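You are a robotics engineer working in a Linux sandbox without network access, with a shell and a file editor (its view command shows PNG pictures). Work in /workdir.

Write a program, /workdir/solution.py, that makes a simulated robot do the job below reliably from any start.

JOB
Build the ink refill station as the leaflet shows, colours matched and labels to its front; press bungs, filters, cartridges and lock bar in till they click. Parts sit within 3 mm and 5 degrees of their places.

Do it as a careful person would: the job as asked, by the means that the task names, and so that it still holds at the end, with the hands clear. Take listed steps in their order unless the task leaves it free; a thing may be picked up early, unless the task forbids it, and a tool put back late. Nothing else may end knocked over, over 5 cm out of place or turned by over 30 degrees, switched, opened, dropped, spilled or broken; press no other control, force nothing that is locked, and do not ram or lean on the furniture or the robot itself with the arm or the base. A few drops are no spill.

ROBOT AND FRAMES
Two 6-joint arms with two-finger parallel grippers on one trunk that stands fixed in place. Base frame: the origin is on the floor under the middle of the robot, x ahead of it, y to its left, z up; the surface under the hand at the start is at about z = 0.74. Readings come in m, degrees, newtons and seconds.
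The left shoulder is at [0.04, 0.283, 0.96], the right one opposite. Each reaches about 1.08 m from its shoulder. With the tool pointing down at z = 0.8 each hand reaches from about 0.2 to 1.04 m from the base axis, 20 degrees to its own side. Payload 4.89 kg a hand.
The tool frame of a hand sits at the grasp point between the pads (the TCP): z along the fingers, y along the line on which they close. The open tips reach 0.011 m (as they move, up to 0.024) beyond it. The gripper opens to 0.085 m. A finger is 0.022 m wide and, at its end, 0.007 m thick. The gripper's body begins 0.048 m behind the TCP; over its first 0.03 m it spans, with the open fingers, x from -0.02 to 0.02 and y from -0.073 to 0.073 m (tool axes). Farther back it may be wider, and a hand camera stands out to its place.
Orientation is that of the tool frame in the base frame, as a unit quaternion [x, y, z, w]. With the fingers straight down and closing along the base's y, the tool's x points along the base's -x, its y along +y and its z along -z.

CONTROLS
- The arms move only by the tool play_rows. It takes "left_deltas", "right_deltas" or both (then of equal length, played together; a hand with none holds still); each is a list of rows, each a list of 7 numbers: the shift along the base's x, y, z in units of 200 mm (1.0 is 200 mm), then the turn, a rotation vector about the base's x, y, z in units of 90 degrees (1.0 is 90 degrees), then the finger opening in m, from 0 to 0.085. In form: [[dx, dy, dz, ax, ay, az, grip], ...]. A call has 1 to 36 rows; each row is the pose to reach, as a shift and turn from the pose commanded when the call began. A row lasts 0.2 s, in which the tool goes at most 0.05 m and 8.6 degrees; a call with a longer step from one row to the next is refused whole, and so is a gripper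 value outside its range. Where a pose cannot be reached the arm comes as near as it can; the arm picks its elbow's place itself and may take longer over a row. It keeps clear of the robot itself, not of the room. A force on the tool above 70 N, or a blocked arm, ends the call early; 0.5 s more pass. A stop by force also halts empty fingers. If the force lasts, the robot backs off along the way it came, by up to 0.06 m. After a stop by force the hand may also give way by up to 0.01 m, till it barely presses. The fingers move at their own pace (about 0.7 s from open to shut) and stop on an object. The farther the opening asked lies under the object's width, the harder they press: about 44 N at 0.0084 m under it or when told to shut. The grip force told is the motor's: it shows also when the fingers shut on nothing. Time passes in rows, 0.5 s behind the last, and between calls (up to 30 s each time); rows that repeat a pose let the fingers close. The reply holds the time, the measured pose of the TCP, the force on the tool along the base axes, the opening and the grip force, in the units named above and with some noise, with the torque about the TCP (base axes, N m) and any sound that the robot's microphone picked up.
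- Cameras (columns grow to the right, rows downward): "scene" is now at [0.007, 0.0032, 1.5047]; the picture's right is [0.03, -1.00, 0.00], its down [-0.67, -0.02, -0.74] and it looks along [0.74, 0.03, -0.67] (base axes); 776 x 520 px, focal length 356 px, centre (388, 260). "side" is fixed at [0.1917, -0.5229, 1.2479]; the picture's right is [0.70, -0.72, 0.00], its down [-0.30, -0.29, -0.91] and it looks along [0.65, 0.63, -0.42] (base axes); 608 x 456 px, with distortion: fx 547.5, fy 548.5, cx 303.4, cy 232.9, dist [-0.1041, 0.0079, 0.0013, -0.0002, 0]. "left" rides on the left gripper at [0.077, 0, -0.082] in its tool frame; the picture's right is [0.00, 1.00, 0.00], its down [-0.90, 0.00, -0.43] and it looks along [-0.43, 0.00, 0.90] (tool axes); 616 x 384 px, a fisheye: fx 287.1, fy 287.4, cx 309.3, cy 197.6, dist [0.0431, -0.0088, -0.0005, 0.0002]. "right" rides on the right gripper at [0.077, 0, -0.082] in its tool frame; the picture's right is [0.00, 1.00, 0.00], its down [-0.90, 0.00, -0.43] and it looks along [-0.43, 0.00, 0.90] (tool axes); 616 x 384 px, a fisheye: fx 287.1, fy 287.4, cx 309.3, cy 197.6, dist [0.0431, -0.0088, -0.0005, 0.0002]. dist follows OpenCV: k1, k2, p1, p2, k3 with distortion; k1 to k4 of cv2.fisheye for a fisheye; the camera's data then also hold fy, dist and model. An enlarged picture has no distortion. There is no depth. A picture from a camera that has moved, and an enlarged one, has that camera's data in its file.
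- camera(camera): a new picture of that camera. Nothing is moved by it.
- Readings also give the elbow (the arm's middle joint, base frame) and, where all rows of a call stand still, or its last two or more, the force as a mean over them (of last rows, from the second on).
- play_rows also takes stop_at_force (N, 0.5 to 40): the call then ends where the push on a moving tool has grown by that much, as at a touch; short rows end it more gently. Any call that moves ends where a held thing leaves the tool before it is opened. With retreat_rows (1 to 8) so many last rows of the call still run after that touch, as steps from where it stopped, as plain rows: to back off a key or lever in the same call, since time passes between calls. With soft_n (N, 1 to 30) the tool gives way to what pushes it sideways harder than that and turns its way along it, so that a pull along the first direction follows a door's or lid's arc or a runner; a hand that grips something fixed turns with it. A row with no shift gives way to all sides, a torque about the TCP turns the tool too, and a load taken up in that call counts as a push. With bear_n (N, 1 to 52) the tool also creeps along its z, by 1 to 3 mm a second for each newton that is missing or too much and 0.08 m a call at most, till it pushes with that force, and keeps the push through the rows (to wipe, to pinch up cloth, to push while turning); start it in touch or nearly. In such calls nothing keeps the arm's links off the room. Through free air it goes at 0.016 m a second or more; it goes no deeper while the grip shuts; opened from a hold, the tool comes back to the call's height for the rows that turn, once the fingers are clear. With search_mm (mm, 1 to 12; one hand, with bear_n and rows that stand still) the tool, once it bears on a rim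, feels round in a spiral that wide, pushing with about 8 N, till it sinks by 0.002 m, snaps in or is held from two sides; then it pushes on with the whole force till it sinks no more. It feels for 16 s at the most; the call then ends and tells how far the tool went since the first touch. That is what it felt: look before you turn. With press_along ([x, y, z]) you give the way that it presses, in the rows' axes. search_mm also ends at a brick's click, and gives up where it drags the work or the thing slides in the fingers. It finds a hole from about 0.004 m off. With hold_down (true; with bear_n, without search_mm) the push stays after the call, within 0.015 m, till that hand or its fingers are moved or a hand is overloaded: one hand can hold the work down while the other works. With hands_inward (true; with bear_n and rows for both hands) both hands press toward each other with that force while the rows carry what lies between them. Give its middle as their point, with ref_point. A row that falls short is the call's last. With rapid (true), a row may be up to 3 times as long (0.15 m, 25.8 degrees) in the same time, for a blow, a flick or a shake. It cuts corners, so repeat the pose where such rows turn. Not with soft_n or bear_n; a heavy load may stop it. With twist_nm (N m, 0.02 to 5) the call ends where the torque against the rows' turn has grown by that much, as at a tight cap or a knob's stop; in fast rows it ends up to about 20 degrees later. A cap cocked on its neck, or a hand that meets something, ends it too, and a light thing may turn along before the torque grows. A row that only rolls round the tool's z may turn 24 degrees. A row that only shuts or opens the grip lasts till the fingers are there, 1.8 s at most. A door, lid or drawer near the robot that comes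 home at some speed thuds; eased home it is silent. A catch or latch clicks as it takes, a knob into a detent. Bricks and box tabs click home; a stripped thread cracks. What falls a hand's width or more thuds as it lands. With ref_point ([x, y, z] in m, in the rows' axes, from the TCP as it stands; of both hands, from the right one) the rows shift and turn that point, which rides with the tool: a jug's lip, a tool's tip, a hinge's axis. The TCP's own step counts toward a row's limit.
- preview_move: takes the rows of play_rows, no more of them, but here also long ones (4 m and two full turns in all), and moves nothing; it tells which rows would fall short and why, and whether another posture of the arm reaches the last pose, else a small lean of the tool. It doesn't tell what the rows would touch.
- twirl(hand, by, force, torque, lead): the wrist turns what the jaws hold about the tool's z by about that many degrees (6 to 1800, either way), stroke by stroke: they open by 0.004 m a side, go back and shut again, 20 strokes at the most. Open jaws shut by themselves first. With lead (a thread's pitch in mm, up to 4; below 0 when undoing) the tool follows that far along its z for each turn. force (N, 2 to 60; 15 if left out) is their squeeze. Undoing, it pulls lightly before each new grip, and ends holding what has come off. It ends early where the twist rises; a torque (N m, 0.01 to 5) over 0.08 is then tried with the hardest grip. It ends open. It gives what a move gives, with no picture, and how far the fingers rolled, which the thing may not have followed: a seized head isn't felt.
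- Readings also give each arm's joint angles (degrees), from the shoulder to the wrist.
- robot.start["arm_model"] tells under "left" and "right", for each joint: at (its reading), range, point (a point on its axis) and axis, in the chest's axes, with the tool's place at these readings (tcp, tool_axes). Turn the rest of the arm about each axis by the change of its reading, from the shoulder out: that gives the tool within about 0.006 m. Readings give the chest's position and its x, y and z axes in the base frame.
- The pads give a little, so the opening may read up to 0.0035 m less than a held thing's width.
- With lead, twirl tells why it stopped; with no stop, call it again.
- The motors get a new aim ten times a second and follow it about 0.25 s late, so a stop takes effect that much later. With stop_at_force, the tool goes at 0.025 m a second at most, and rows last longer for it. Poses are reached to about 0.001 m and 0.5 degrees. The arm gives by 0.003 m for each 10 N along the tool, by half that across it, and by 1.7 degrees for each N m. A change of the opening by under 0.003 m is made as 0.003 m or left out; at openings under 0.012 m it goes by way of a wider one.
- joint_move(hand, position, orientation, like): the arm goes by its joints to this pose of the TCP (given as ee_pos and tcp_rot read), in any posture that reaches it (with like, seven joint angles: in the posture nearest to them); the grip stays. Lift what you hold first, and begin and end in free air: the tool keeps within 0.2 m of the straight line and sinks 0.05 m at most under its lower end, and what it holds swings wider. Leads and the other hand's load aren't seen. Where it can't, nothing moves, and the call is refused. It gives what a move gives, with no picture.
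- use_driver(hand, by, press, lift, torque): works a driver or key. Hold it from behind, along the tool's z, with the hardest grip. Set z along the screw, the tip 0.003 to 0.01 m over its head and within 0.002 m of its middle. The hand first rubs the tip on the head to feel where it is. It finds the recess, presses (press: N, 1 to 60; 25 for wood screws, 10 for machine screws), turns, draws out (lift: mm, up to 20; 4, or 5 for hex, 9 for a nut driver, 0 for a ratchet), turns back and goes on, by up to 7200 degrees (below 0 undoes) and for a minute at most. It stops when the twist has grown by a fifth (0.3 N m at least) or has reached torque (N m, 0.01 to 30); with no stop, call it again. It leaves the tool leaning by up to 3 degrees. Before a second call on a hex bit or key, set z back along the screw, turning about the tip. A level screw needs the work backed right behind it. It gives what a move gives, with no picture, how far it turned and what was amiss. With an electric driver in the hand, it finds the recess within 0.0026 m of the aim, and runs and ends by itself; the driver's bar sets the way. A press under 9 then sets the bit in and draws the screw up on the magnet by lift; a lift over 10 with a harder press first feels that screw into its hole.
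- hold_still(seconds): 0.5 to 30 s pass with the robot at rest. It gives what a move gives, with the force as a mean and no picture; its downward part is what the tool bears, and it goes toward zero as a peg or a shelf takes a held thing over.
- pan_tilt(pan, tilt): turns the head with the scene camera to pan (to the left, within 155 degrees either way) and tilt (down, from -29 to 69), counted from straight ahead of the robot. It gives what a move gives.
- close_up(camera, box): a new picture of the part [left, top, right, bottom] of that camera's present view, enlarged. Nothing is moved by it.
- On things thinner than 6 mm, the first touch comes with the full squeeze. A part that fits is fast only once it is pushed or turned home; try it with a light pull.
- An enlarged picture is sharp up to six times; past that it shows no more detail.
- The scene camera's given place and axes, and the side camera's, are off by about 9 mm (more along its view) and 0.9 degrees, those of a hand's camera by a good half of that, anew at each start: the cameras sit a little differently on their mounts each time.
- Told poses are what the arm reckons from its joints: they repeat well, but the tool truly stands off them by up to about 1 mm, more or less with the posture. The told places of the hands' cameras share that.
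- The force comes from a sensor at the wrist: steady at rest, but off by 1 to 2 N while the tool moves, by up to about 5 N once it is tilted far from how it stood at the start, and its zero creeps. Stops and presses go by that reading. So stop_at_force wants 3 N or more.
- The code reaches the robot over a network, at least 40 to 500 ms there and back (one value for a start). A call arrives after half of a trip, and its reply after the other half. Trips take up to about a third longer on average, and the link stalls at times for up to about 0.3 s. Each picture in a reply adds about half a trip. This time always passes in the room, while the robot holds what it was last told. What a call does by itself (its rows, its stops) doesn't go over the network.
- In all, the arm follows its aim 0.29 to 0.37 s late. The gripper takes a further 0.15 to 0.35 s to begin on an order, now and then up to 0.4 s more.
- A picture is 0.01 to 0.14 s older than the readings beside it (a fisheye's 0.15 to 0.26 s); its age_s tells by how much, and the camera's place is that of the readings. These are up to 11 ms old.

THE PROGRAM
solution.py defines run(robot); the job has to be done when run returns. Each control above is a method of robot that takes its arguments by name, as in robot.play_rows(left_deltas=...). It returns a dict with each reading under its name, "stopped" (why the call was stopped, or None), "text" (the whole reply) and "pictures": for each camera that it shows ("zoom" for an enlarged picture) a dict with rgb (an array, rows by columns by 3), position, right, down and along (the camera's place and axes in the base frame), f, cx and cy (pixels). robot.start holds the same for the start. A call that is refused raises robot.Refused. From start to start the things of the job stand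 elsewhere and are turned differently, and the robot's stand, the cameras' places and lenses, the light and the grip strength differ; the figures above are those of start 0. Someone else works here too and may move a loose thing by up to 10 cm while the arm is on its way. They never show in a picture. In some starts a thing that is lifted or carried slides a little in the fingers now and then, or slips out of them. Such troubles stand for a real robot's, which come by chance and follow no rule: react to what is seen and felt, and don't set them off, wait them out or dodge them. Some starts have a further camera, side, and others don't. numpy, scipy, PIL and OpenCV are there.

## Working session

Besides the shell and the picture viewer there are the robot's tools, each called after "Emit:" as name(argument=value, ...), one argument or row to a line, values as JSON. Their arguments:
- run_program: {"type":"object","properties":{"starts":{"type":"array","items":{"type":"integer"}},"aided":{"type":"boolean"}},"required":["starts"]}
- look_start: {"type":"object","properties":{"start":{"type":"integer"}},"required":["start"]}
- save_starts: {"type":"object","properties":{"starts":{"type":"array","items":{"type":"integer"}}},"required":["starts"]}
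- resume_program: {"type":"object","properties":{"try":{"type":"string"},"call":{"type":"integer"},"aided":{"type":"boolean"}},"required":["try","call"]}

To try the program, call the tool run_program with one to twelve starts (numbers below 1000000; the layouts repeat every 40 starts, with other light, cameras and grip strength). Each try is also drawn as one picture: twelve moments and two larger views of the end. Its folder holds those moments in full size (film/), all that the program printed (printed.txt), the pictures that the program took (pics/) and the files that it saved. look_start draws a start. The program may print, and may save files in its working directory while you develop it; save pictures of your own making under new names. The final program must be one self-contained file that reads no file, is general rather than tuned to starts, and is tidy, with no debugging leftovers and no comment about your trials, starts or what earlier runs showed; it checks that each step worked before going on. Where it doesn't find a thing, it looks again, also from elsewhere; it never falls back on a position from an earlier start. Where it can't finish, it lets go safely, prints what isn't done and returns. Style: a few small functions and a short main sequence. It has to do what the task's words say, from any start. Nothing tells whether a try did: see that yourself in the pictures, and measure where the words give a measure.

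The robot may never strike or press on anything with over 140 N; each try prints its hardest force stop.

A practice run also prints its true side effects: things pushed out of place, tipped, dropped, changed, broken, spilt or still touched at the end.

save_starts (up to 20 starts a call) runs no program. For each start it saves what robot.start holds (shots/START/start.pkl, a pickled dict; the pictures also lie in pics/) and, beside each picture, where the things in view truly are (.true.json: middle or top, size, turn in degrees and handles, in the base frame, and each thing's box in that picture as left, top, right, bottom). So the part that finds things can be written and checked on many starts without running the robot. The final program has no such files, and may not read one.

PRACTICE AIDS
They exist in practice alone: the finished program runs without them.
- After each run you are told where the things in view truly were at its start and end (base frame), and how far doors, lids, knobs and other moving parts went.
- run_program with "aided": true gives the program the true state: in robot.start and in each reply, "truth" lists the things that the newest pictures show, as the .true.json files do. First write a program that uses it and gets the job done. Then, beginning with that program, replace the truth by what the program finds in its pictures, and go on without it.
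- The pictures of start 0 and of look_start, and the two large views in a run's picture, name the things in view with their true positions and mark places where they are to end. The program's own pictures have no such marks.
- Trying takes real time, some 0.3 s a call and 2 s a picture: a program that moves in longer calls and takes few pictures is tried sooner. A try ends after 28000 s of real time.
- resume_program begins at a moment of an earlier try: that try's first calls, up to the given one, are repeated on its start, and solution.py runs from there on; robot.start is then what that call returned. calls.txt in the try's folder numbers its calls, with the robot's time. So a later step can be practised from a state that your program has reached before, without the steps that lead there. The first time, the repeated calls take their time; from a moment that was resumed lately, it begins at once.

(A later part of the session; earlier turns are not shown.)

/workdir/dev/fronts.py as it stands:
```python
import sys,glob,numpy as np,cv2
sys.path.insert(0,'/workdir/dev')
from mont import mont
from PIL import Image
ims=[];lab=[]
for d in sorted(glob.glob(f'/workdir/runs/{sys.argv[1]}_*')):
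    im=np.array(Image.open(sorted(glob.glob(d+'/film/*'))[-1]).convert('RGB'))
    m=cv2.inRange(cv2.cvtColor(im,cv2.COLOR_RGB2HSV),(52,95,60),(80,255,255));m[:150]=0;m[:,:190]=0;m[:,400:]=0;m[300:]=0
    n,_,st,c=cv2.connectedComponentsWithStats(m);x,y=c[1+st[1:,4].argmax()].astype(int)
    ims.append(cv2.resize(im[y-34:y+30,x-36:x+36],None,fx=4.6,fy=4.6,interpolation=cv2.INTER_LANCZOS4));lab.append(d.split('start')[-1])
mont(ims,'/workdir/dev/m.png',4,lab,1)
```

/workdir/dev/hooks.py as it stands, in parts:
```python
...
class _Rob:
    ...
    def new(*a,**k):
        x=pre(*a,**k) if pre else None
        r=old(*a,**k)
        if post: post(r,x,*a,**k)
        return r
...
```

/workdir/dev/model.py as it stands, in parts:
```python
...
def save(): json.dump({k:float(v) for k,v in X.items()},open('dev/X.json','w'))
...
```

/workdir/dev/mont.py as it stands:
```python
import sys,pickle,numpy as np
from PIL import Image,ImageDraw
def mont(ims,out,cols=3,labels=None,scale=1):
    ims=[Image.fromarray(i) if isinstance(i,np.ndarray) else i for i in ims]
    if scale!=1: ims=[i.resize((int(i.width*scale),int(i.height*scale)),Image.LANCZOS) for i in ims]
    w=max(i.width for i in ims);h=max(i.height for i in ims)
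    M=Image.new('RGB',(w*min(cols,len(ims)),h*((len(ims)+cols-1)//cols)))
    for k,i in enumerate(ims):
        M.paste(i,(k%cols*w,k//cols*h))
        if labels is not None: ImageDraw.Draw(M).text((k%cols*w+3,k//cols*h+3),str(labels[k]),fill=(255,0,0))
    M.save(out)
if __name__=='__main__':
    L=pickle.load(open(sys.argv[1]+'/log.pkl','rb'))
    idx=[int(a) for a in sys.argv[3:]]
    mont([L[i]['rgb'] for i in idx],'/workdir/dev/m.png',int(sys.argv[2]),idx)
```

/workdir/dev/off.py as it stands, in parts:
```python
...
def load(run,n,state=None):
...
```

```bash
cd /workdir && awk '/^INSTALL/{exit} /SETBACK|SET_ASIDE|SEEK|found base|refit .* base/' runs/025_start171/log.txt | sed -e 's/real .*//' | cut -c1-140; cat src/[a-z]_*.py > solution.py && python3 -c "import solution" && (python3 -m pyflakes solution.py 2>/dev/null; true) && cp solution.py dev/final_027.py && diff dev/final_019.py solution.py; awk 'length>120' solution.py | wc -l; wc -l solution.py; md5sum solution.py; ls runs | sed 's/.*start//' | sort -un | awk '$1>174' | tr '\n' ' '
```

```text
  found base (930 79 779 tilt 0 head 6) [0.89]
SET_ASIDE ['cyan tank'] 
SET_ASIDE ['cyan cartridge'] 
SET_ASIDE ['magenta cartridge'] 
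  refit #96 base False 0.06/643 d [-0.0 0.0 0.0 0.0 0.0 0.0] now [929.6 80.0 740.0 0.0 0.0 6.4]
SETBACK it is no longer where it was
SEEK ['base'] 
  found base (854 99 779 tilt 0 head 2) [0.91]
  refit #102 base True 0.86/660 d [0.2 0.6 0.0 0.0 0.0 0.0] now [853.8 100.0 740.0 0.0 0.0 2.2]
  refit #110 base True 0.86/629 d [2.1 -0.2 0.0 0.0 0.0 -0.4] now [695.2 57.4 740.0 0.0 0.0 -0.7]
484c484
<         if facing > .27 and seen.mean() > .85:
---
>         if facing > .27 and seen.mean() > .6:
486c486,487
<             plain, label = np.median(colours.reshape(9, 2, 3, 3), axis=(0, 2))
---
>             colours[0, ~seen] = np.nan
>             plain, label = np.nanmedian(colours.reshape(9, 2, 3, 3), axis=(0, 2))
643,644c644,645
<     def release(self, onto=None):
<         self.held.set(self.held.pose, onto)
---
>     def release(self):
>         self.held.set(self.held.pose)
786c787
<         """Looks from three sides for a part that is roughly where a guess puts it in a view."""
---
>         """Looks from three sides, and from above if need be, for a part that is roughly where a guess puts it."""
794a796,797
>             elif part in self.kit.cartridges and not read_label(views, part, scene):
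>                 views.append(self.watch(view.arm, part.corners, 190, 25, slant=-20))
889a893
> TOO_HEAVY = 6  # N; no single part weighs that much.
936c940
<         at = part.pose @ plan.grasp
---
>         at, unloaded = part.pose @ plan.grasp, arm.load
949a954,958
>         if unloaded - arm.load > TOO_HEAVY:
>             part.known = False
>             arm.move(at, step=5, stop_at_force=20)
>             arm.release()
>             raise Setback('something else came up with it')
1009c1018
<         if not (arm.clicked or -3 < short < rim):
---
>         if not (arm.clicked if part.clicks else -3 < short < rim):
1013,1014d1021
<         if part.clicks and not arm.clicked:
<             self.press(part)
1016,1024c1023
<         part.known = (part.clicks or self.refit(arm.look(part.corners, 25), part)) and part.home
< 
<     def press(self, part):
<         """Presses on top of a part with the shut fingers."""
<         arm, at = self.arm, pose(*part.centre[:2], part.corners[:, 2].max() + fingertip(0)) @ DOWN
<         arm.set_grip(0)
<         self.travel(arm, raised(at, 12))
<         arm.push(at, 34)
<         arm.move(raised(at, 40), step=12)
---
>         part.known = part.clicks or (self.refit(arm.look(part.corners, 25), part) and part.home)
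0
1108 solution.py
a782af109e4be58bef48447b0dff8341  solution.py
2020 5008 17209 31021 40010 64022 88811 97023 120052 150024 233333 271025 314174 360026 444028 480015 555536 590029 672017 707031 800018 818033 929034 999979 
```

Emit:
run_program(
  starts=[3000,41001,76402,108003,199204,256005,333606,412007,507235,648036,777637,901238],
)

```text
start 3000: the program ran to its end; ended at 801 s after 327 calls; force stops 0; side effects: none; picture: runs/027_start3000/film.png
truly, at the start (base frame, m): refill station base middle [0.954, 0.052, 0.779], turned -97.0 degrees; black ink tank middle [0.747, 0.253, 0.779], turned -74.0 degrees; cyan ink tank middle [0.862, 0.218, 0.779], turned -121.0 degrees; magenta ink tank middle [0.848, 0.428, 0.779], turned -101.0 degrees; yellow ink tank middle [0.827, 0.298, 0.779], turned -101.0 degrees; clear dust hood middle [0.986, 0.31, 0.772], turned -67.0 degrees; black rubber bung middle [0.891, -0.166, 0.758], turned -90.0 degrees; white air filter middle [0.927, -0.129, 0.76], turned -90.0 degrees; black refill cartridge middle [0.688, -0.22, 0.761], turned -87.0 degrees; cyan rubber bung middle [0.891, -0.238, 0.758], turned -90.0 degrees; white air filter middle [0.927, -0.165, 0.76], turned -90.0 degrees; cyan refill cartridge middle [0.737, -0.099, 0.761], turned -62.0 degrees; magenta rubber bung middle [0.891, -0.13, 0.758], turned -90.0 degrees; white air filter middle [0.927, -0.201, 0.76], turned -90.0 degrees; magenta refill cartridge middle [0.816, -0.019, 0.761], turned -115.0 degrees; yellow rubber bung middle [0.891, -0.202, 0.758], turned -90.0 degrees
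truly, at the end (base frame, m): refill station base middle [0.692, 0.055, 0.779], turned -90.0 degrees; black ink tank middle [0.732, 0.106, 0.793], turned -90.0 degrees; cyan ink tank middle [0.732, 0.072, 0.793], turned -90.0 degrees; magenta ink tank middle [0.732, 0.038, 0.793], turned -90.0 degrees; yellow ink tank middle [0.733, 0.004, 0.793], turned -90.0 degrees; clear dust hood middle [0.732, 0.055, 0.84], turned -90.0 degrees; black rubber bung middle [0.72, 0.106, 0.834], turned -90.0 degrees; white air filter middle [0.747, 0.004, 0.837], turned -86.0 degrees; black refill cartridge middle [0.648, 0.106, 0.775], turned -90.0 degrees; cyan rubber bung middle [0.72, 0.072, 0.834], turned -89.0 degrees; white air filter middle [0.746, 0.072, 0.837], turned -87.0 degrees; cyan refill cartridge middle [0.648, 0.072, 0.775], turned -90.0 degrees; magenta rubber bung middle [0.72, 0.038, 0.834], turned -91.0 degrees; white air filter middle [0.746, 0.106, 0.837], turned -75.0 degrees; magenta refill cartridge middle [0.648, 0.038, 0.775], turned -90.0 degrees; yellow rubber bung middle [0.721, 0.004, 0.834], turned -89.0 degrees
The station is built.

start 41001: the program ran to its end; ended at 1146 s after 419 calls; force stops 0; side effects: none; picture: runs/027_start41001/film.png
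truly, at the start (base frame, m): refill station base middle [0.947, 0.048, 0.779], turned -79.0 degrees; black ink tank middle [0.761, 0.236, 0.779], turned -104.0 degrees; cyan ink tank middle [0.745, 0.158, 0.779], turned -70.0 degrees; magenta ink tank middle [0.758, 0.377, 0.779], turned -93.0 degrees; yellow ink tank middle [0.85, 0.249, 0.779], turned -109.0 degrees; clear dust hood middle [0.962, 0.271, 0.772], turned -116.0 degrees; black rubber bung middle [0.899, -0.168, 0.758], turned -96.0 degrees; white air filter middle [0.938, -0.136, 0.76], turned -96.0 degrees; black refill cartridge middle [0.715, -0.113, 0.761], turned -113.0 degrees; cyan rubber bung middle [0.892, -0.24, 0.758], turned -96.0 degrees; white air filter middle [0.935, -0.172, 0.76], turned -96.0 degrees; cyan refill cartridge middle [0.722, -0.036, 0.761], turned -66.0 degrees; magenta rubber bung middle [0.903, -0.132, 0.758], turned -96.0 degrees; white air filter middle [0.931, -0.207, 0.76], turned -96.0 degrees; magenta refill cartridge middle [0.831, -0.128, 0.761], turned -78.0 degrees; yellow rubber bung middle [0.895, -0.204, 0.758], turned -96.0 degrees
truly, at the end (base frame, m): refill station base middle [0.694, 0.054, 0.779], turned -90.0 degrees; black ink tank middle [0.734, 0.106, 0.793], turned -90.0 degrees; cyan ink tank middle [0.734, 0.072, 0.793], turned -89.0 degrees; magenta ink tank middle [0.735, 0.038, 0.793], turned -90.0 degrees; yellow ink tank middle [0.735, 0.004, 0.793], turned -90.0 degrees; clear dust hood middle [0.734, 0.054, 0.84], turned -89.0 degrees; black rubber bung middle [0.722, 0.106, 0.835], turned -57.0 degrees; white air filter middle [0.749, 0.004, 0.837], turned -101.0 degrees; black refill cartridge middle [0.65, 0.105, 0.775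], turned -90.0 degrees; cyan rubber bung middle [0.722, 0.071, 0.834], turned -87.0 degrees; white air filter middle [0.748, 0.072, 0.837], turned -86.0 degrees; cyan refill cartridge middle [0.65, 0.071, 0.775], turned -90.0 degrees; magenta rubber bung middle [0.723, 0.038, 0.835], turned -102.0 degrees; white air filter middle [0.748, 0.106, 0.837], turned -72.0 degrees; magenta refill cartridge middle [0.65, 0.037, 0.775], turned -90.0 degrees; yellow rubber bung middle [0.723, 0.004, 0.834], turned -82.0 degrees
cyan tank: it slipped out of the fingers; trying again
black bung: it slipped out of the fingers; trying again
The station is built.

start 76402: the program ran to its end; ended at 761 s after 342 calls; force stops 0; side effects: none; picture: runs/027_start76402/film.png
truly, at the start (base frame, m): refill station base middle [0.902, 0.067, 0.779], turned -96.0 degrees; black ink tank middle [0.739, 0.333, 0.779], turned -99.0 degrees; cyan ink tank middle [0.854, 0.221, 0.779], turned -116.0 degrees; magenta ink tank middle [0.745, 0.404, 0.779], turned -83.0 degrees; yellow ink tank middle [0.792, 0.278, 0.779], turned -85.0 degrees; clear dust hood middle [0.94, 0.313, 0.772], turned -87.0 degrees; black rubber bung middle [0.893, -0.128, 0.758], turned -86.0 degrees; white air filter middle [0.927, -0.089, 0.76], turned -86.0 degrees; black refill cartridge middle [0.743, -0.208, 0.761], turned -101.0 degrees; cyan rubber bung middle [0.898, -0.2, 0.758], turned -86.0 degrees; white air filter middle [0.929, -0.125, 0.76], turned -86.0 degrees; cyan refill cartridge middle [0.747, -0.139, 0.761], turned -115.0 degrees; magenta rubber bung middle [0.891, -0.092, 0.758], turned -86.0 degrees; white air filter middle [0.932, -0.161, 0.76],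 turned -86.0 degrees; magenta refill cartridge middle [0.702, -0.018, 0.761], turned -89.0 degrees; yellow rubber bung middle [0.896, -0.164, 0.758], turned -86.0 degrees
truly, at the end (base frame, m): refill station base middle [0.698, 0.057, 0.779], turned -91.0 degrees; black ink tank middle [0.739, 0.108, 0.793], turned -91.0 degrees; cyan ink tank middle [0.738, 0.074, 0.793], turned -91.0 degrees; magenta ink tank middle [0.738, 0.04, 0.793], turned -91.0 degrees; yellow ink tank middle [0.737, 0.006, 0.793], turned -91.0 degrees; clear dust hood middle [0.737, 0.057, 0.84], turned -90.0 degrees; black rubber bung middle [0.727, 0.108, 0.834], turned -91.0 degrees; white air filter middle [0.751, 0.006, 0.837], turned -89.0 degrees; black refill cartridge middle [0.654, 0.109, 0.775], turned -91.0 degrees; cyan rubber bung middle [0.726, 0.074, 0.834], turned -92.0 degrees; white air filter middle [0.752, 0.04, 0.837], turned -89.0 degrees; cyan refill cartridge middle [0.654, 0.075, 0.775], turned -91.0 degrees; magenta rubber bung middle [0.726, 0.04, 0.834], turned -92.0 degrees; white air filter middle [0.753, 0.108, 0.837], turned -75.0 degrees; magenta refill cartridge middle [0.653, 0.041, 0.775], turned -91.0 degrees; yellow rubber bung middle [0.725, 0.006, 0.834], turned -89.0 degrees
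filter for cyan: it slipped out of the fingers; trying again
filter for cyan: the right arm was stopped on its way; trying again
filter for cyan: the right arm was stopped on its way; trying again
The station is built.

start 108003: the program ran to its end; ended at 1106 s after 405 calls; force stops 0; side effects: none; picture: runs/027_start108003/film.png
truly, at the start (base frame, m): refill station base middle [0.913, 0.056, 0.779], turned -93.0 degrees; black ink tank middle [0.763, 0.307, 0.779], turned -113.0 degrees; cyan ink tank middle [0.777, 0.19, 0.779], turned -112.0 degrees; magenta ink tank middle [0.795, 0.43, 0.779], turned -115.0 degrees; yellow ink tank middle [0.879, 0.257, 0.779], turned -64.0 degrees; clear dust hood middle [0.971, 0.26, 0.772], turned -84.0 degrees; black rubber bung middle [0.878, -0.168, 0.758], turned -92.0 degrees; white air filter middle [0.915, -0.134, 0.76], turned -92.0 degrees; black refill cartridge middle [0.746, -0.217, 0.761], turned -107.0 degrees; cyan rubber bung middle [0.875, -0.24, 0.758], turned -92.0 degrees; white air filter middle [0.914, -0.169, 0.76], turned -92.0 degrees; cyan refill cartridge middle [0.734, -0.066, 0.761], turned -70.0 degrees; magenta rubber bung middle [0.879, -0.132, 0.758], turned -92.0 degrees; white air filter middle [0.912, -0.205, 0.76], turned -92.0 degrees; magenta refill cartridge middle [0.787, -0.022, 0.761], turned -96.0 degrees; yellow rubber bung middle [0.876, -0.204, 0.758], turned -92.0 degrees
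truly, at the end (base frame, m): refill station base middle [0.699, 0.056, 0.779], turned -90.0 degrees; black ink tank middle [0.738, 0.107, 0.793], turned -90.0 degrees; cyan ink tank middle [0.739, 0.073, 0.793], turned -90.0 degrees; magenta ink tank middle [0.739, 0.039, 0.793], turned -90.0 degrees; yellow ink tank middle [0.738, 0.005, 0.793], turned -90.0 degrees; clear dust hood middle [0.738, 0.055, 0.84], turned -90.0 degrees; black rubber bung middle [0.726, 0.107, 0.835], turned -82.0 degrees; white air filter middle [0.752, 0.005, 0.837], turned -86.0 degrees; black refill cartridge middle [0.655, 0.107, 0.775], turned -91.0 degrees; cyan rubber bung middle [0.727, 0.073, 0.834], turned -90.0 degrees; white air filter middle [0.753, 0.073, 0.837], turned -86.0 degrees; cyan refill cartridge middle [0.655, 0.073, 0.775], turned -91.0 degrees; magenta rubber bung middle [0.727, 0.039, 0.834], turned -90.0 degrees; white air filter middle [0.753, 0.039, 0.837], turned -86.0 degrees; magenta refill cartridge middle [0.654, 0.039, 0.775], turned -91.0 degrees; yellow rubber bung middle [0.726, 0.005, 0.834], turned -87.0 degrees
black tank: it slipped out of the fingers; trying again
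filter for black: it slipped out of the fingers; trying again
hood: it is no longer where it was; trying again
The station is built.

start 199204: the program ran to its end; ended at 780 s after 342 calls; force stops 0; side effects: none; picture: runs/027_start199204/film.png
truly, at the start (base frame, m): refill station base middle [0.943, 0.045, 0.779], turned -96.0 degrees; black ink tank middle [0.734, 0.226, 0.779], turned -73.0 degrees; cyan ink tank middle [0.916, 0.181, 0.779], turned -89.0 degrees; magenta ink tank middle [0.872, 0.368, 0.779], turned -66.0 degrees; yellow ink tank middle [0.775, 0.294, 0.779], turned -49.0 degrees; clear dust hood middle [0.95, 0.344, 0.772], turned -91.0 degrees; black rubber bung middle [0.882, -0.132, 0.758], turned -92.0 degrees; white air filter middle [0.919, -0.098, 0.76], turned -92.0 degrees; black refill cartridge middle [0.869, -0.277, 0.761], turned -59.0 degrees; cyan rubber bung middle [0.879, -0.204, 0.758], turned -92.0 degrees; white air filter middle [0.918, -0.134, 0.76], turned -92.0 degrees; cyan refill cartridge middle [0.706, -0.032, 0.761], turned -73.0 degrees; magenta rubber bung middle [0.883, -0.096, 0.758], turned -92.0 degrees; white air filter middle [0.917, -0.17, 0.76], turned -92.0 degrees; magenta refill cartridge middle [0.747, -0.091, 0.761], turned -114.0 degrees; yellow rubber bung middle [0.881, -0.168, 0.758], turned -92.0 degrees
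truly, at the end (base frame, m): refill station base middle [0.696, 0.055, 0.779], turned -90.0 degrees; black ink tank middle [0.736, 0.107, 0.793], turned -90.0 degrees; cyan ink tank middle [0.736, 0.073, 0.793], turned -90.0 degrees; magenta ink tank middle [0.736, 0.039, 0.793], turned -90.0 degrees; yellow ink tank middle [0.736, 0.005, 0.793], turned -90.0 degrees; clear dust hood middle [0.735, 0.055, 0.84], turned -89.0 degrees; black rubber bung middle [0.724, 0.107, 0.834], turned -90.0 degrees; white air filter middle [0.75, 0.107, 0.837], turned -74.0 degrees; black refill cartridge middle [0.651, 0.106, 0.775], turned -89.0 degrees; cyan rubber bung middle [0.724, 0.073, 0.834], turned -89.0 degrees; white air filter middle [0.75, 0.039, 0.837], turned -89.0 degrees; cyan refill cartridge middle [0.651, 0.072, 0.775], turned -90.0 degrees; magenta rubber bung middle [0.724, 0.039, 0.834], turned -90.0 degrees; white air filter middle [0.75, 0.073, 0.837], turned -89.0 degrees; magenta refill cartridge middle [0.652, 0.038, 0.775], turned -89.0 degrees; yellow rubber bung middle [0.724, 0.005, 0.835], turned -88.0 degrees
lock bar: it is no longer where it was; trying again
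The station is built.

start 256005: the program ran to its end; ended at 1210 s after 398 calls; force stops 0; side effects: none; picture: runs/027_start256005/film.png
truly, at the start (base frame, m): refill station base middle [0.885, 0.038, 0.779], turned -92.0 degrees; black ink tank middle [0.84, 0.327, 0.779], turned -90.0 degrees; cyan ink tank middle [0.778, 0.216, 0.779], turned -119.0 degrees; magenta ink tank middle [0.735, 0.383, 0.779], turned -74.0 degrees; yellow ink tank middle [0.855, 0.189, 0.779], turned -82.0 degrees; clear dust hood middle [0.94, 0.342, 0.772], turned -74.0 degrees; black rubber bung middle [0.911, -0.174, 0.758], turned -90.0 degrees; white air filter middle [0.948, -0.138, 0.76], turned -90.0 degrees; black refill cartridge middle [0.813, -0.26, 0.761], turned -79.0 degrees; cyan rubber bung middle [0.911, -0.246, 0.758], turned -90.0 degrees; white air filter middle [0.947, -0.174, 0.76], turned -90.0 degrees; cyan refill cartridge middle [0.771, -0.146, 0.761], turned -64.0 degrees; magenta rubber bung middle [0.912, -0.138, 0.758], turned -90.0 degrees; white air filter middle [0.947, -0.21, 0.76], turned -90.0 degrees; magenta refill cartridge middle [0.726, -0.013, 0.761], turned -95.0 degrees; yellow rubber bung middle [0.911, -0.21, 0.758], turned -90.0 degrees
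truly, at the end (base frame, m): refill station base middle [0.697, 0.056, 0.779], turned -90.0 degrees; black ink tank middle [0.737, 0.107, 0.793], turned -91.0 degrees; cyan ink tank middle [0.738, 0.073, 0.793], turned -90.0 degrees; magenta ink tank middle [0.737, 0.039, 0.793], turned -90.0 degrees; yellow ink tank middle [0.737, 0.005, 0.793], turned -91.0 degrees; clear dust hood middle [0.738, 0.055, 0.84], turned -90.0 degrees; black rubber bung middle [0.725, 0.107, 0.834], turned 118.0 degrees; white air filter middle [0.751, 0.005, 0.837], turned -93.0 degrees; black refill cartridge middle [0.654, 0.107, 0.775], turned -90.0 degrees; cyan rubber bung middle [0.726, 0.073, 0.834], turned -91.0 degrees; white air filter middle [0.751, 0.039, 0.837], turned -92.0 degrees; cyan refill cartridge middle [0.653, 0.073, 0.775], turned -90.0 degrees; magenta rubber bung middle [0.725, 0.039, 0.834], turned -91.0 degrees; white air filter middle [0.751, 0.107, 0.837], turned -78.0 degrees; magenta refill cartridge middle [0.653, 0.039, 0.775], turned -90.0 degrees; yellow rubber bung middle [0.725, 0.005, 0.834], turned -94.0 degrees
magenta cartridge: it slipped out of the fingers; trying again
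base: it is no longer where it was; trying again
cyan tank: it slipped out of the fingers; trying again
black bung: it slipped out of the fingers; trying again
The station is built.

start 333606: the program ran to its end; ended at 705 s after 323 calls; force stops 0; side effects: none; picture: runs/027_start333606/film.png
truly, at the start (base frame, m): refill station base middle [0.868, 0.042, 0.779], turned -86.0 degrees; black ink tank middle [0.714, 0.332, 0.779], turned -97.0 degrees; cyan ink tank middle [0.787, 0.182, 0.779], turned -72.0 degrees; magenta ink tank middle [0.843, 0.409, 0.779], turned -65.0 degrees; yellow ink tank middle [0.813, 0.303, 0.779], turned -106.0 degrees; clear dust hood middle [0.94, 0.246, 0.772], turned -83.0 degrees; black rubber bung middle [0.886, -0.181, 0.758], turned -85.0 degrees; white air filter middle [0.919, -0.142, 0.76], turned -85.0 degrees; black refill cartridge middle [0.7, -0.172, 0.761], turned -94.0 degrees; cyan rubber bung middle [0.891, -0.253, 0.758], turned -85.0 degrees; white air filter middle [0.922, -0.178, 0.76], turned -85.0 degrees; cyan refill cartridge middle [0.763, -0.154, 0.761], turned -91.0 degrees; magenta rubber bung middle [0.883, -0.145, 0.758], turned -85.0 degrees; white air filter middle [0.924, -0.214, 0.76], turned -85.0 degrees; magenta refill cartridge middle [0.759, -0.109, 0.761], turned -115.0 degrees; yellow rubber bung middle [0.889, -0.217, 0.758], turned -85.0 degrees
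truly, at the end (base frame, m): refill station base middle [0.699, 0.055, 0.779], turned -90.0 degrees; black ink tank middle [0.739, 0.107, 0.793], turned -90.0 degrees; cyan ink tank middle [0.739, 0.073, 0.793], turned -90.0 degrees; magenta ink tank middle [0.739, 0.039, 0.793], turned -90.0 degrees; yellow ink tank middle [0.739, 0.005, 0.793], turned -90.0 degrees; clear dust hood middle [0.739, 0.056, 0.84], turned -90.0 degrees; black rubber bung middle [0.727, 0.107, 0.834], turned -91.0 degrees; white air filter middle [0.753, 0.005, 0.837], turned -90.0 degrees; black refill cartridge middle [0.655, 0.106, 0.775], turned -90.0 degrees; cyan rubber bung middle [0.727, 0.073, 0.834], turned -90.0 degrees; white air filter middle [0.753, 0.039, 0.837], turned -90.0 degrees; cyan refill cartridge middle [0.655, 0.073, 0.775], turned -90.0 degrees; magenta rubber bung middle [0.727, 0.039, 0.834], turned -91.0 degrees; white air filter middle [0.753, 0.107, 0.837], turned -75.0 degrees; magenta refill cartridge middle [0.655, 0.038, 0.775], turned -90.0 degrees; yellow rubber bung middle [0.727, 0.005, 0.834], turned -90.0 degrees
The station is built.

start 412007: the program ran to its end; ended at 789 s after 336 calls; force stops 0; side effects: none; picture: runs/027_start412007/film.png
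truly, at the start (base frame, m): refill station base middle [0.934, 0.059, 0.779], turned -105.0 degrees; black ink tank middle [0.822, 0.343, 0.779], turned -90.0 degrees; cyan ink tank middle [0.742, 0.169, 0.779], turned -119.0 degrees; magenta ink tank middle [0.866, 0.421, 0.779], turned -61.0 degrees; yellow ink tank middle [0.822, 0.267, 0.779], turned -84.0 degrees; clear dust hood middle [0.952, 0.334, 0.772], turned -85.0 degrees; black rubber bung middle [0.882, -0.192, 0.758], turned -94.0 degrees; white air filter middle [0.921, -0.159, 0.76], turned -94.0 degrees; black refill cartridge middle [0.722, -0.235, 0.761], turned -98.0 degrees; cyan rubber bung middle [0.876, -0.263, 0.758], turned -94.0 degrees; white air filter middle [0.918, -0.194, 0.76], turned -94.0 degrees; cyan refill cartridge middle [0.744, -0.134, 0.761], turned -74.0 degrees; magenta rubber bung middle [0.885, -0.156, 0.758], turned -94.0 degrees; white air filter middle [0.915, -0.23, 0.76], turned -94.0 degrees; magenta refill cartridge middle [0.773, -0.047, 0.761], turned -57.0 degrees; yellow rubber bung middle [0.879, -0.227, 0.758], turned -94.0 degrees
truly, at the end (base frame, m): refill station base middle [0.698, 0.057, 0.779], turned -90.0 degrees; black ink tank middle [0.739, 0.108, 0.793], turned -90.0 degrees; cyan ink tank middle [0.739, 0.074, 0.793], turned -90.0 degrees; magenta ink tank middle [0.738, 0.04, 0.793], turned -90.0 degrees; yellow ink tank middle [0.738, 0.006, 0.793], turned -90.0 degrees; clear dust hood middle [0.738, 0.056, 0.84], turned -90.0 degrees; black rubber bung middle [0.727, 0.108, 0.834], turned -92.0 degrees; white air filter middle [0.752, 0.006, 0.837], turned -102.0 degrees; black refill cartridge middle [0.654, 0.108, 0.775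], turned -90.0 degrees; cyan rubber bung middle [0.727, 0.074, 0.834], turned -89.0 degrees; white air filter middle [0.752, 0.04, 0.837], turned -87.0 degrees; cyan refill cartridge middle [0.654, 0.074, 0.775], turned -90.0 degrees; magenta rubber bung middle [0.726, 0.04, 0.835], turned -92.0 degrees; white air filter middle [0.753, 0.074, 0.837], turned -118.0 degrees; magenta refill cartridge middle [0.654, 0.04, 0.775], turned -90.0 degrees; yellow rubber bung middle [0.726, 0.006, 0.834], turned -87.0 degrees
The station is built.

start 507235: the program ran to its end; ended at 736 s after 338 calls; force stops 0; side effects: none; picture: runs/027_start507235/film.png
truly, at the start (base frame, m): refill station base middle [0.877, 0.065, 0.779], turned -85.0 degrees; black ink tank middle [0.763, 0.239, 0.779], turned -115.0 degrees; cyan ink tank middle [0.732, 0.112, 0.779], turned -77.0 degrees; magenta ink tank middle [0.708, 0.312, 0.779], turned -101.0 degrees; yellow ink tank middle [0.856, 0.266, 0.779], turned -88.0 degrees; clear dust hood middle [0.98, 0.275, 0.772], turned -85.0 degrees; black rubber bung middle [0.886, -0.191, 0.758], turned -76.0 degrees; white air filter middle [0.912, -0.147, 0.76], turned -76.0 degrees; black refill cartridge middle [0.783, -0.271, 0.761], turned -89.0 degrees; cyan rubber bung middle [0.904, -0.26, 0.758], turned -76.0 degrees; white air filter middle [0.921, -0.182, 0.76], turned -76.0 degrees; cyan refill cartridge middle [0.809, -0.142, 0.761], turned -70.0 degrees; magenta rubber bung middle [0.877, -0.156, 0.758], turned -76.0 degrees; white air filter middle [0.93, -0.216, 0.76], turned -76.0 degrees; magenta refill cartridge middle [0.706, -0.029, 0.761], turned -67.0 degrees; yellow rubber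 bung middle [0.895, -0.225, 0.758], turned -76.0 degrees
truly, at the end (base frame, m): refill station base middle [0.699, 0.055, 0.779], turned -90.0 degrees; black ink tank middle [0.739, 0.107, 0.793], turned -90.0 degrees; cyan ink tank middle [0.739, 0.072, 0.793], turned -90.0 degrees; magenta ink tank middle [0.739, 0.039, 0.793], turned -90.0 degrees; yellow ink tank middle [0.739, 0.005, 0.793], turned -90.0 degrees; clear dust hood middle [0.738, 0.055, 0.84], turned -90.0 degrees; black rubber bung middle [0.727, 0.107, 0.834], turned -74.0 degrees; white air filter middle [0.753, 0.005, 0.837], turned -77.0 degrees; black refill cartridge middle [0.655, 0.106, 0.775], turned -90.0 degrees; cyan rubber bung middle [0.727, 0.072, 0.834], turned -74.0 degrees; white air filter middle [0.753, 0.072, 0.837], turned -92.0 degrees; cyan refill cartridge middle [0.655, 0.072, 0.775], turned -90.0 degrees; magenta rubber bung middle [0.727, 0.039, 0.834], turned -76.0 degrees; white air filter middle [0.753, 0.107, 0.837], turned -77.0 degrees; magenta refill cartridge middle [0.655, 0.038, 0.775], turned -90.0 degrees; yellow rubber bung middle [0.727, 0.005, 0.834], turned -79.0 degrees
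The station is built.

start 648036: the program ran to its end; ended at 931 s after 389 calls; force stops 0; side effects: none; picture: runs/027_start648036/film.png
truly, at the start (base frame, m): refill station base middle [0.917, 0.067, 0.779], turned -95.0 degrees; black ink tank middle [0.773, 0.293, 0.779], turned -119.0 degrees; cyan ink tank middle [0.729, 0.184, 0.779], turned -84.0 degrees; magenta ink tank middle [0.829, 0.376, 0.779], turned -97.0 degrees; yellow ink tank middle [0.855, 0.317, 0.779], turned -64.0 degrees; clear dust hood middle [0.969, 0.282, 0.772], turned -92.0 degrees; black rubber bung middle [0.894, -0.168, 0.758], turned -99.0 degrees; white air filter middle [0.935, -0.138, 0.76], turned -99.0 degrees; black refill cartridge middle [0.899, -0.3, 0.761], turned -67.0 degrees; cyan rubber bung middle [0.883, -0.24, 0.758], turned -99.0 degrees; white air filter middle [0.929, -0.174, 0.76], turned -99.0 degrees; cyan refill cartridge middle [0.717, -0.089, 0.761], turned -54.0 degrees; magenta rubber bung middle [0.899, -0.133, 0.758], turned -99.0 degrees; white air filter middle [0.924, -0.209, 0.76], turned -99.0 degrees; magenta refill cartridge middle [0.796, -0.07, 0.761], turned -61.0 degrees; yellow rubber bung middle [0.888, -0.204, 0.758], turned -99.0 degrees
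truly, at the end (base frame, m): refill station base middle [0.692, 0.055, 0.779], turned -90.0 degrees; black ink tank middle [0.732, 0.106, 0.793], turned -91.0 degrees; cyan ink tank middle [0.732, 0.072, 0.793], turned -90.0 degrees; magenta ink tank middle [0.732, 0.038, 0.793], turned -90.0 degrees; yellow ink tank middle [0.732, 0.004, 0.793], turned -90.0 degrees; clear dust hood middle [0.731, 0.055, 0.84], turned -90.0 degrees; black rubber bung middle [0.72, 0.106, 0.834], turned -103.0 degrees; white air filter middle [0.746, 0.004, 0.837], turned -103.0 degrees; black refill cartridge middle [0.648, 0.106, 0.775], turned -90.0 degrees; cyan rubber bung middle [0.72, 0.072, 0.835], turned -104.0 degrees; white air filter middle [0.746, 0.038, 0.837], turned -90.0 degrees; cyan refill cartridge middle [0.648, 0.072, 0.775], turned -91.0 degrees; magenta rubber bung middle [0.72, 0.038, 0.834], turned -104.0 degrees; white air filter middle [0.746, 0.072, 0.837], turned -87.0 degrees; magenta refill cartridge middle [0.648, 0.038, 0.775], turned -90.0 degrees; yellow rubber bung middle [0.72, 0.004, 0.834], turned -103.0 degrees
base: it is no longer where it was; trying again
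magenta tank: it slipped out of the fingers; trying again
hood: it is no longer where it was; trying again
The station is built.

start 777637: the program ran to its end; ended at 880 s after 353 calls; force stops 0; side effects: none; picture: runs/027_start777637/film.png
truly, at the start (base frame, m): refill station base middle [0.954, 0.064, 0.779], turned -110.0 degrees; black ink tank middle [0.715, 0.241, 0.779], turned -133.0 degrees; cyan ink tank middle [0.799, 0.142, 0.779], turned -74.0 degrees; magenta ink tank middle [0.82, 0.42, 0.779], turned -103.0 degrees; yellow ink tank middle [0.728, 0.156, 0.779], turned -96.0 degrees; clear dust hood middle [0.926, 0.322, 0.772], turned -105.0 degrees; black rubber bung middle [0.899, -0.188, 0.758], turned -92.0 degrees; white air filter middle [0.936, -0.154, 0.76], turned -92.0 degrees; black refill cartridge middle [0.74, -0.13, 0.761], turned -117.0 degrees; cyan rubber bung middle [0.896, -0.26, 0.758], turned -92.0 degrees; white air filter middle [0.935, -0.19, 0.76], turned -92.0 degrees; cyan refill cartridge middle [0.883, -0.099, 0.761], turned -114.0 degrees; magenta rubber bung middle [0.9, -0.152, 0.758], turned -92.0 degrees; white air filter middle [0.933, -0.226, 0.76], turned -92.0 degrees; magenta refill cartridge middle [0.718, -0.013, 0.761], turned -97.0 degrees; yellow rubber bung middle [0.897, -0.224, 0.758], turned -92.0 degrees
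truly, at the end (base frame, m): refill station base middle [0.694, 0.055, 0.779], turned -90.0 degrees; black ink tank middle [0.734, 0.107, 0.793], turned -90.0 degrees; cyan ink tank middle [0.734, 0.073, 0.793], turned -90.0 degrees; magenta ink tank middle [0.734, 0.039, 0.793], turned -90.0 degrees; yellow ink tank middle [0.734, 0.005, 0.793], turned -90.0 degrees; clear dust hood middle [0.733, 0.056, 0.84], turned -90.0 degrees; black rubber bung middle [0.722, 0.107, 0.834], turned -91.0 degrees; white air filter middle [0.748, 0.005, 0.837], turned -87.0 degrees; black refill cartridge middle [0.65, 0.106, 0.775], turned -90.0 degrees; cyan rubber bung middle [0.722, 0.073, 0.834], turned -90.0 degrees; white air filter middle [0.748, 0.073, 0.837], turned -120.0 degrees; cyan refill cartridge middle [0.65, 0.072, 0.775], turned -89.0 degrees; magenta rubber bung middle [0.722, 0.039, 0.834], turned -90.0 degrees; white air filter middle [0.748, 0.107, 0.837], turned -75.0 degrees; magenta refill cartridge middle [0.65, 0.038, 0.775], turned -90.0 degrees; yellow rubber bung middle [0.722, 0.005, 0.835], turned -90.0 degrees
base: it is no longer where it was; trying again
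The station is built.

start 901238: the program ran to its end; ended at 802 s after 327 calls; force stops 0; side effects: none; picture: runs/027_start901238/film.png
truly, at the start (base frame, m): refill station base middle [0.864, 0.07, 0.779], turned -86.0 degrees; black ink tank middle [0.852, 0.324, 0.779], turned -92.0 degrees; cyan ink tank middle [0.833, 0.215, 0.779], turned -52.0 degrees; magenta ink tank middle [0.774, 0.279, 0.779], turned -101.0 degrees; yellow ink tank middle [0.845, 0.277, 0.779], turned -86.0 degrees; clear dust hood middle [0.949, 0.333, 0.772], turned -85.0 degrees; black rubber bung middle [0.892, -0.143, 0.758], turned -88.0 degrees; white air filter middle [0.926, -0.106, 0.76], turned -88.0 degrees; black refill cartridge middle [0.689, -0.147, 0.761], turned -92.0 degrees; cyan rubber bung middle [0.894, -0.215, 0.758], turned -88.0 degrees; white air filter middle [0.928, -0.142, 0.76], turned -88.0 degrees; cyan refill cartridge middle [0.726, -0.086, 0.761], turned -112.0 degrees; magenta rubber bung middle [0.891, -0.107, 0.758], turned -88.0 degrees; white air filter middle [0.929, -0.178, 0.76], turned -88.0 degrees; magenta refill cartridge middle [0.724, 0.015, 0.761], turned -118.0 degrees; yellow rubber bung middle [0.893, -0.179, 0.758], turned -88.0 degrees
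truly, at the end (base frame, m): refill station base middle [0.694, 0.057, 0.779], turned -90.0 degrees; black ink tank middle [0.734, 0.109, 0.793], turned -90.0 degrees; cyan ink tank middle [0.734, 0.075, 0.793], turned -90.0 degrees; magenta ink tank middle [0.734, 0.041, 0.793], turned -90.0 degrees; yellow ink tank middle [0.734, 0.007, 0.793], turned -90.0 degrees; clear dust hood middle [0.734, 0.057, 0.84], turned -90.0 degrees; black rubber bung middle [0.722, 0.109, 0.834], turned -92.0 degrees; white air filter middle [0.748, 0.006, 0.837], turned -94.0 degrees; black refill cartridge middle [0.65, 0.109, 0.775], turned -90.0 degrees; cyan rubber bung middle [0.722, 0.075, 0.834], turned -91.0 degrees; white air filter middle [0.748, 0.075, 0.837], turned -122.0 degrees; cyan refill cartridge middle [0.65, 0.074, 0.775], turned -90.0 degrees; magenta rubber bung middle [0.722, 0.041, 0.834], turned -92.0 degrees; white air filter middle [0.748, 0.109, 0.837], turned -77.0 degrees; magenta refill cartridge middle [0.65, 0.04, 0.775], turned -90.0 degrees; yellow rubber bung middle [0.722, 0.007, 0.834], turned -92.0 degrees
The station is built.
```

```bash
cd /workdir && python3 dev/fronts.py 027; python3 - <<'E'
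import glob,json,numpy as np
from PIL import Image, ImageDraw
def pics(run):
    fs=sorted(glob.glob(f'runs/{run}/pics/*_zoom.png'),key=lambda f:int(f.split('/')[-1].split('_')[0]))
    cs=[l.split() for l in open(f'runs/{run}/calls.txt') if 'close_up' in l]
    return [(int(c[0]),float(c[1]),f,np.round(np.array(json.load(open(f[:-3]+'json'))['position'])*1000)) for c,f in zip(cs,fs)]
A=[p for p in pics('027_start76402') if 214<=p[0]<=256]
B=pics('027_start648036');B1=[p for p in B if 56<=p[0]<=112];B2=B[-8:]
for P in A,B1,B2: print(*[(p[0],p[1],p[3].tolist()) for p in P],'\n')
S=A[:12]+B1[-10:]+B2
W=280;m=Image.new('RGB',(W*6,W*((len(S)+5)//6)))
for i,p in enumerate(S):
    im=Image.open(p[2]).convert('RGB');im.thumbnail((W,W));xy=((i%6)*W,(i//6)*W);m.paste(im,xy);ImageDraw.Draw(m).text((xy[0]+3,xy[1]+3),p[2].split('/')[1][9:]+' #%d'%p[0],fill=(255,0,0))
m.save('dev/m2.png')
E
```

```text
(214, 469.9, [959.0, -106.0, 915.0]) (219, 492.7, [979.0, 19.0, 908.0]) (225, 505.1, [624.0, 75.0, 907.0]) (227, 507.8, [623.0, 74.0, 882.0]) (233, 520.4, [843.0, -132.0, 889.0]) (238, 529.3, [665.0, 40.0, 976.0]) (240, 532.0, [666.0, 41.0, 952.0]) (246, 544.4, [841.0, -96.0, 889.0]) (251, 553.2, [664.0, 8.0, 976.0]) (253, 556.0, [664.0, 7.0, 951.0]) 

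(56, 135.0, [628.0, -69.0, 933.0]) (58, 142.3, [814.0, -336.0, 933.0]) (61, 152.7, [652.0, 177.0, 938.0]) (72, 177.8, [729.0, -108.0, 904.0]) (84, 205.8, [848.0, 72.0, 916.0]) (86, 209.1, [766.0, 66.0, 1069.0]) (88, 215.2, [709.0, 69.0, 986.0]) (90, 221.2, [775.0, 64.0, 932.0]) (98, 236.4, [615.0, 54.0, 998.0]) (100, 241.0, [735.0, 227.0, 939.0]) (105, 251.1, [732.0, 29.0, 990.0]) (107, 255.0, [732.0, 29.0, 936.0]) (112, 263.6, [732.0, 29.0, 946.0]) 

(360, 869.4, [945.0, -152.0, 825.0]) (365, 880.3, [530.0, 56.0, 922.0]) (367, 884.1, [530.0, 55.0, 868.0]) (374, 903.1, [885.0, 286.0, 919.0]) (376, 905.2, [892.0, 291.0, 920.0]) (381, 915.8, [647.0, 55.0, 1015.0]) (383, 918.9, [646.0, 55.0, 974.0]) (388, 926.2, [646.0, 56.0, 998.0]) 
```

View /workdir/dev/m.png

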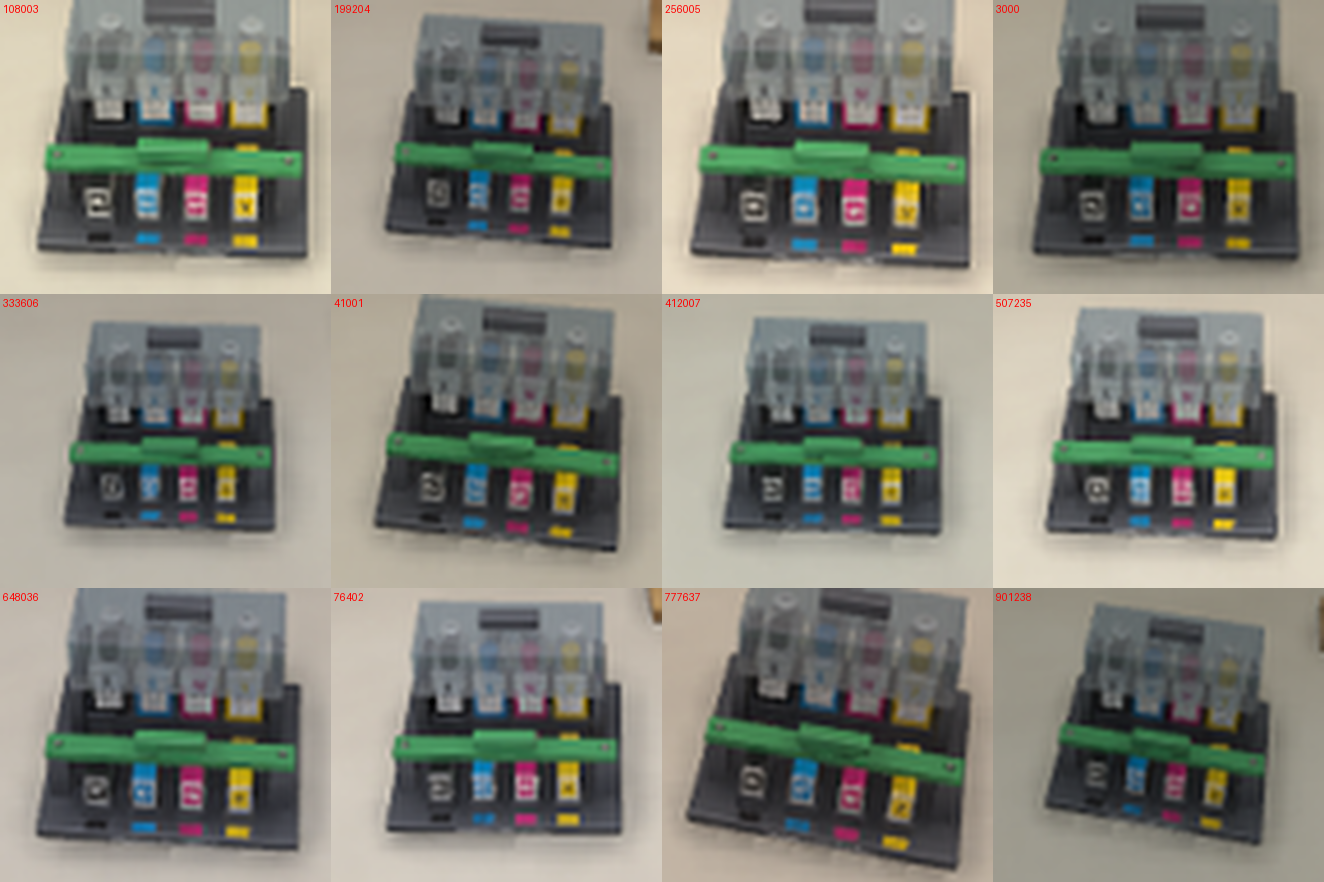

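View /workdir/dev/m2.png

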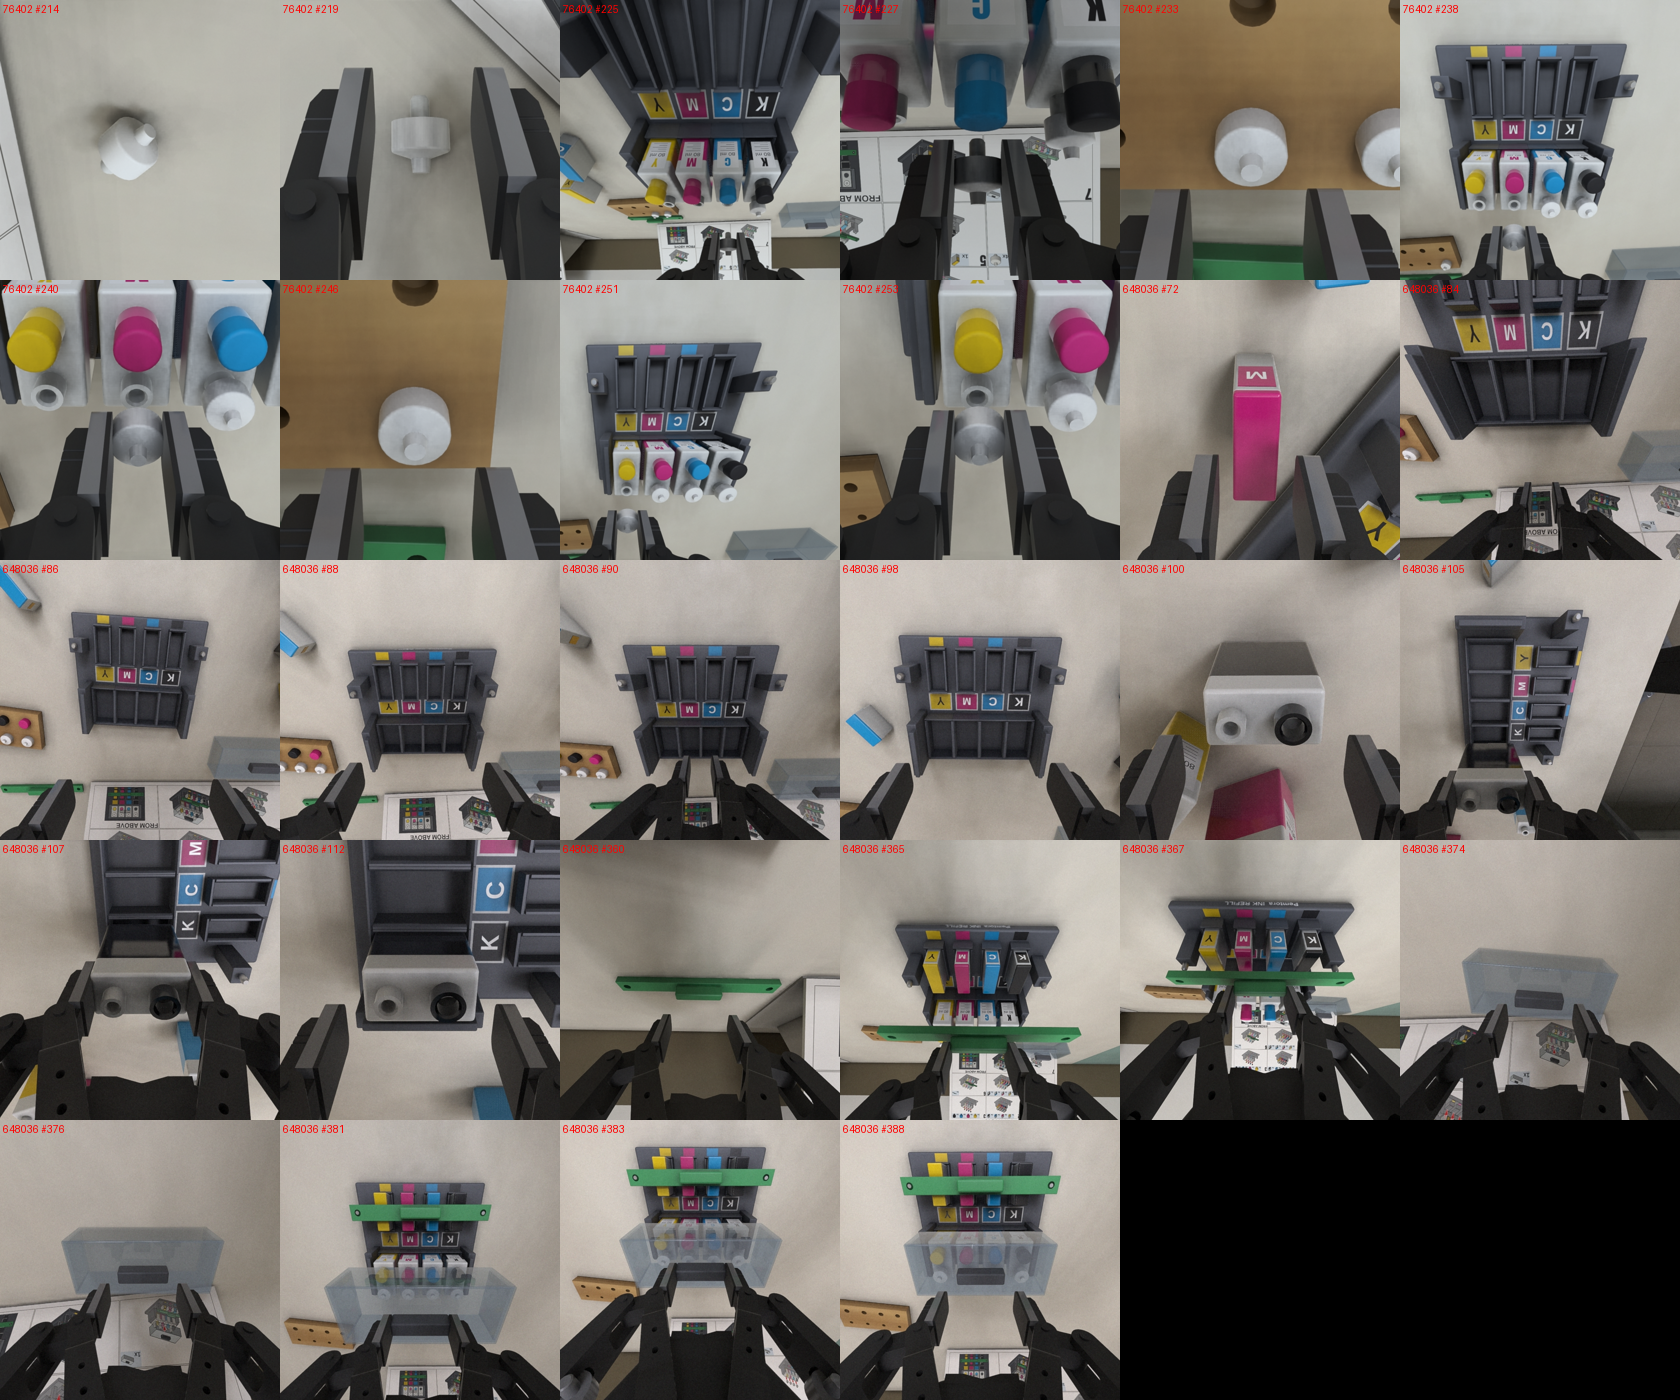

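```bash
cd /workdir && cmp solution.py runs/027_start3000/solution.py && md5sum solution.py && grep -n -i -E "open\(|imwrite|np\.save|pickle|truth|debug|hook|TODO" solution.py
```

```text
a782af109e4be58bef48447b0dff8341  solution.py
```

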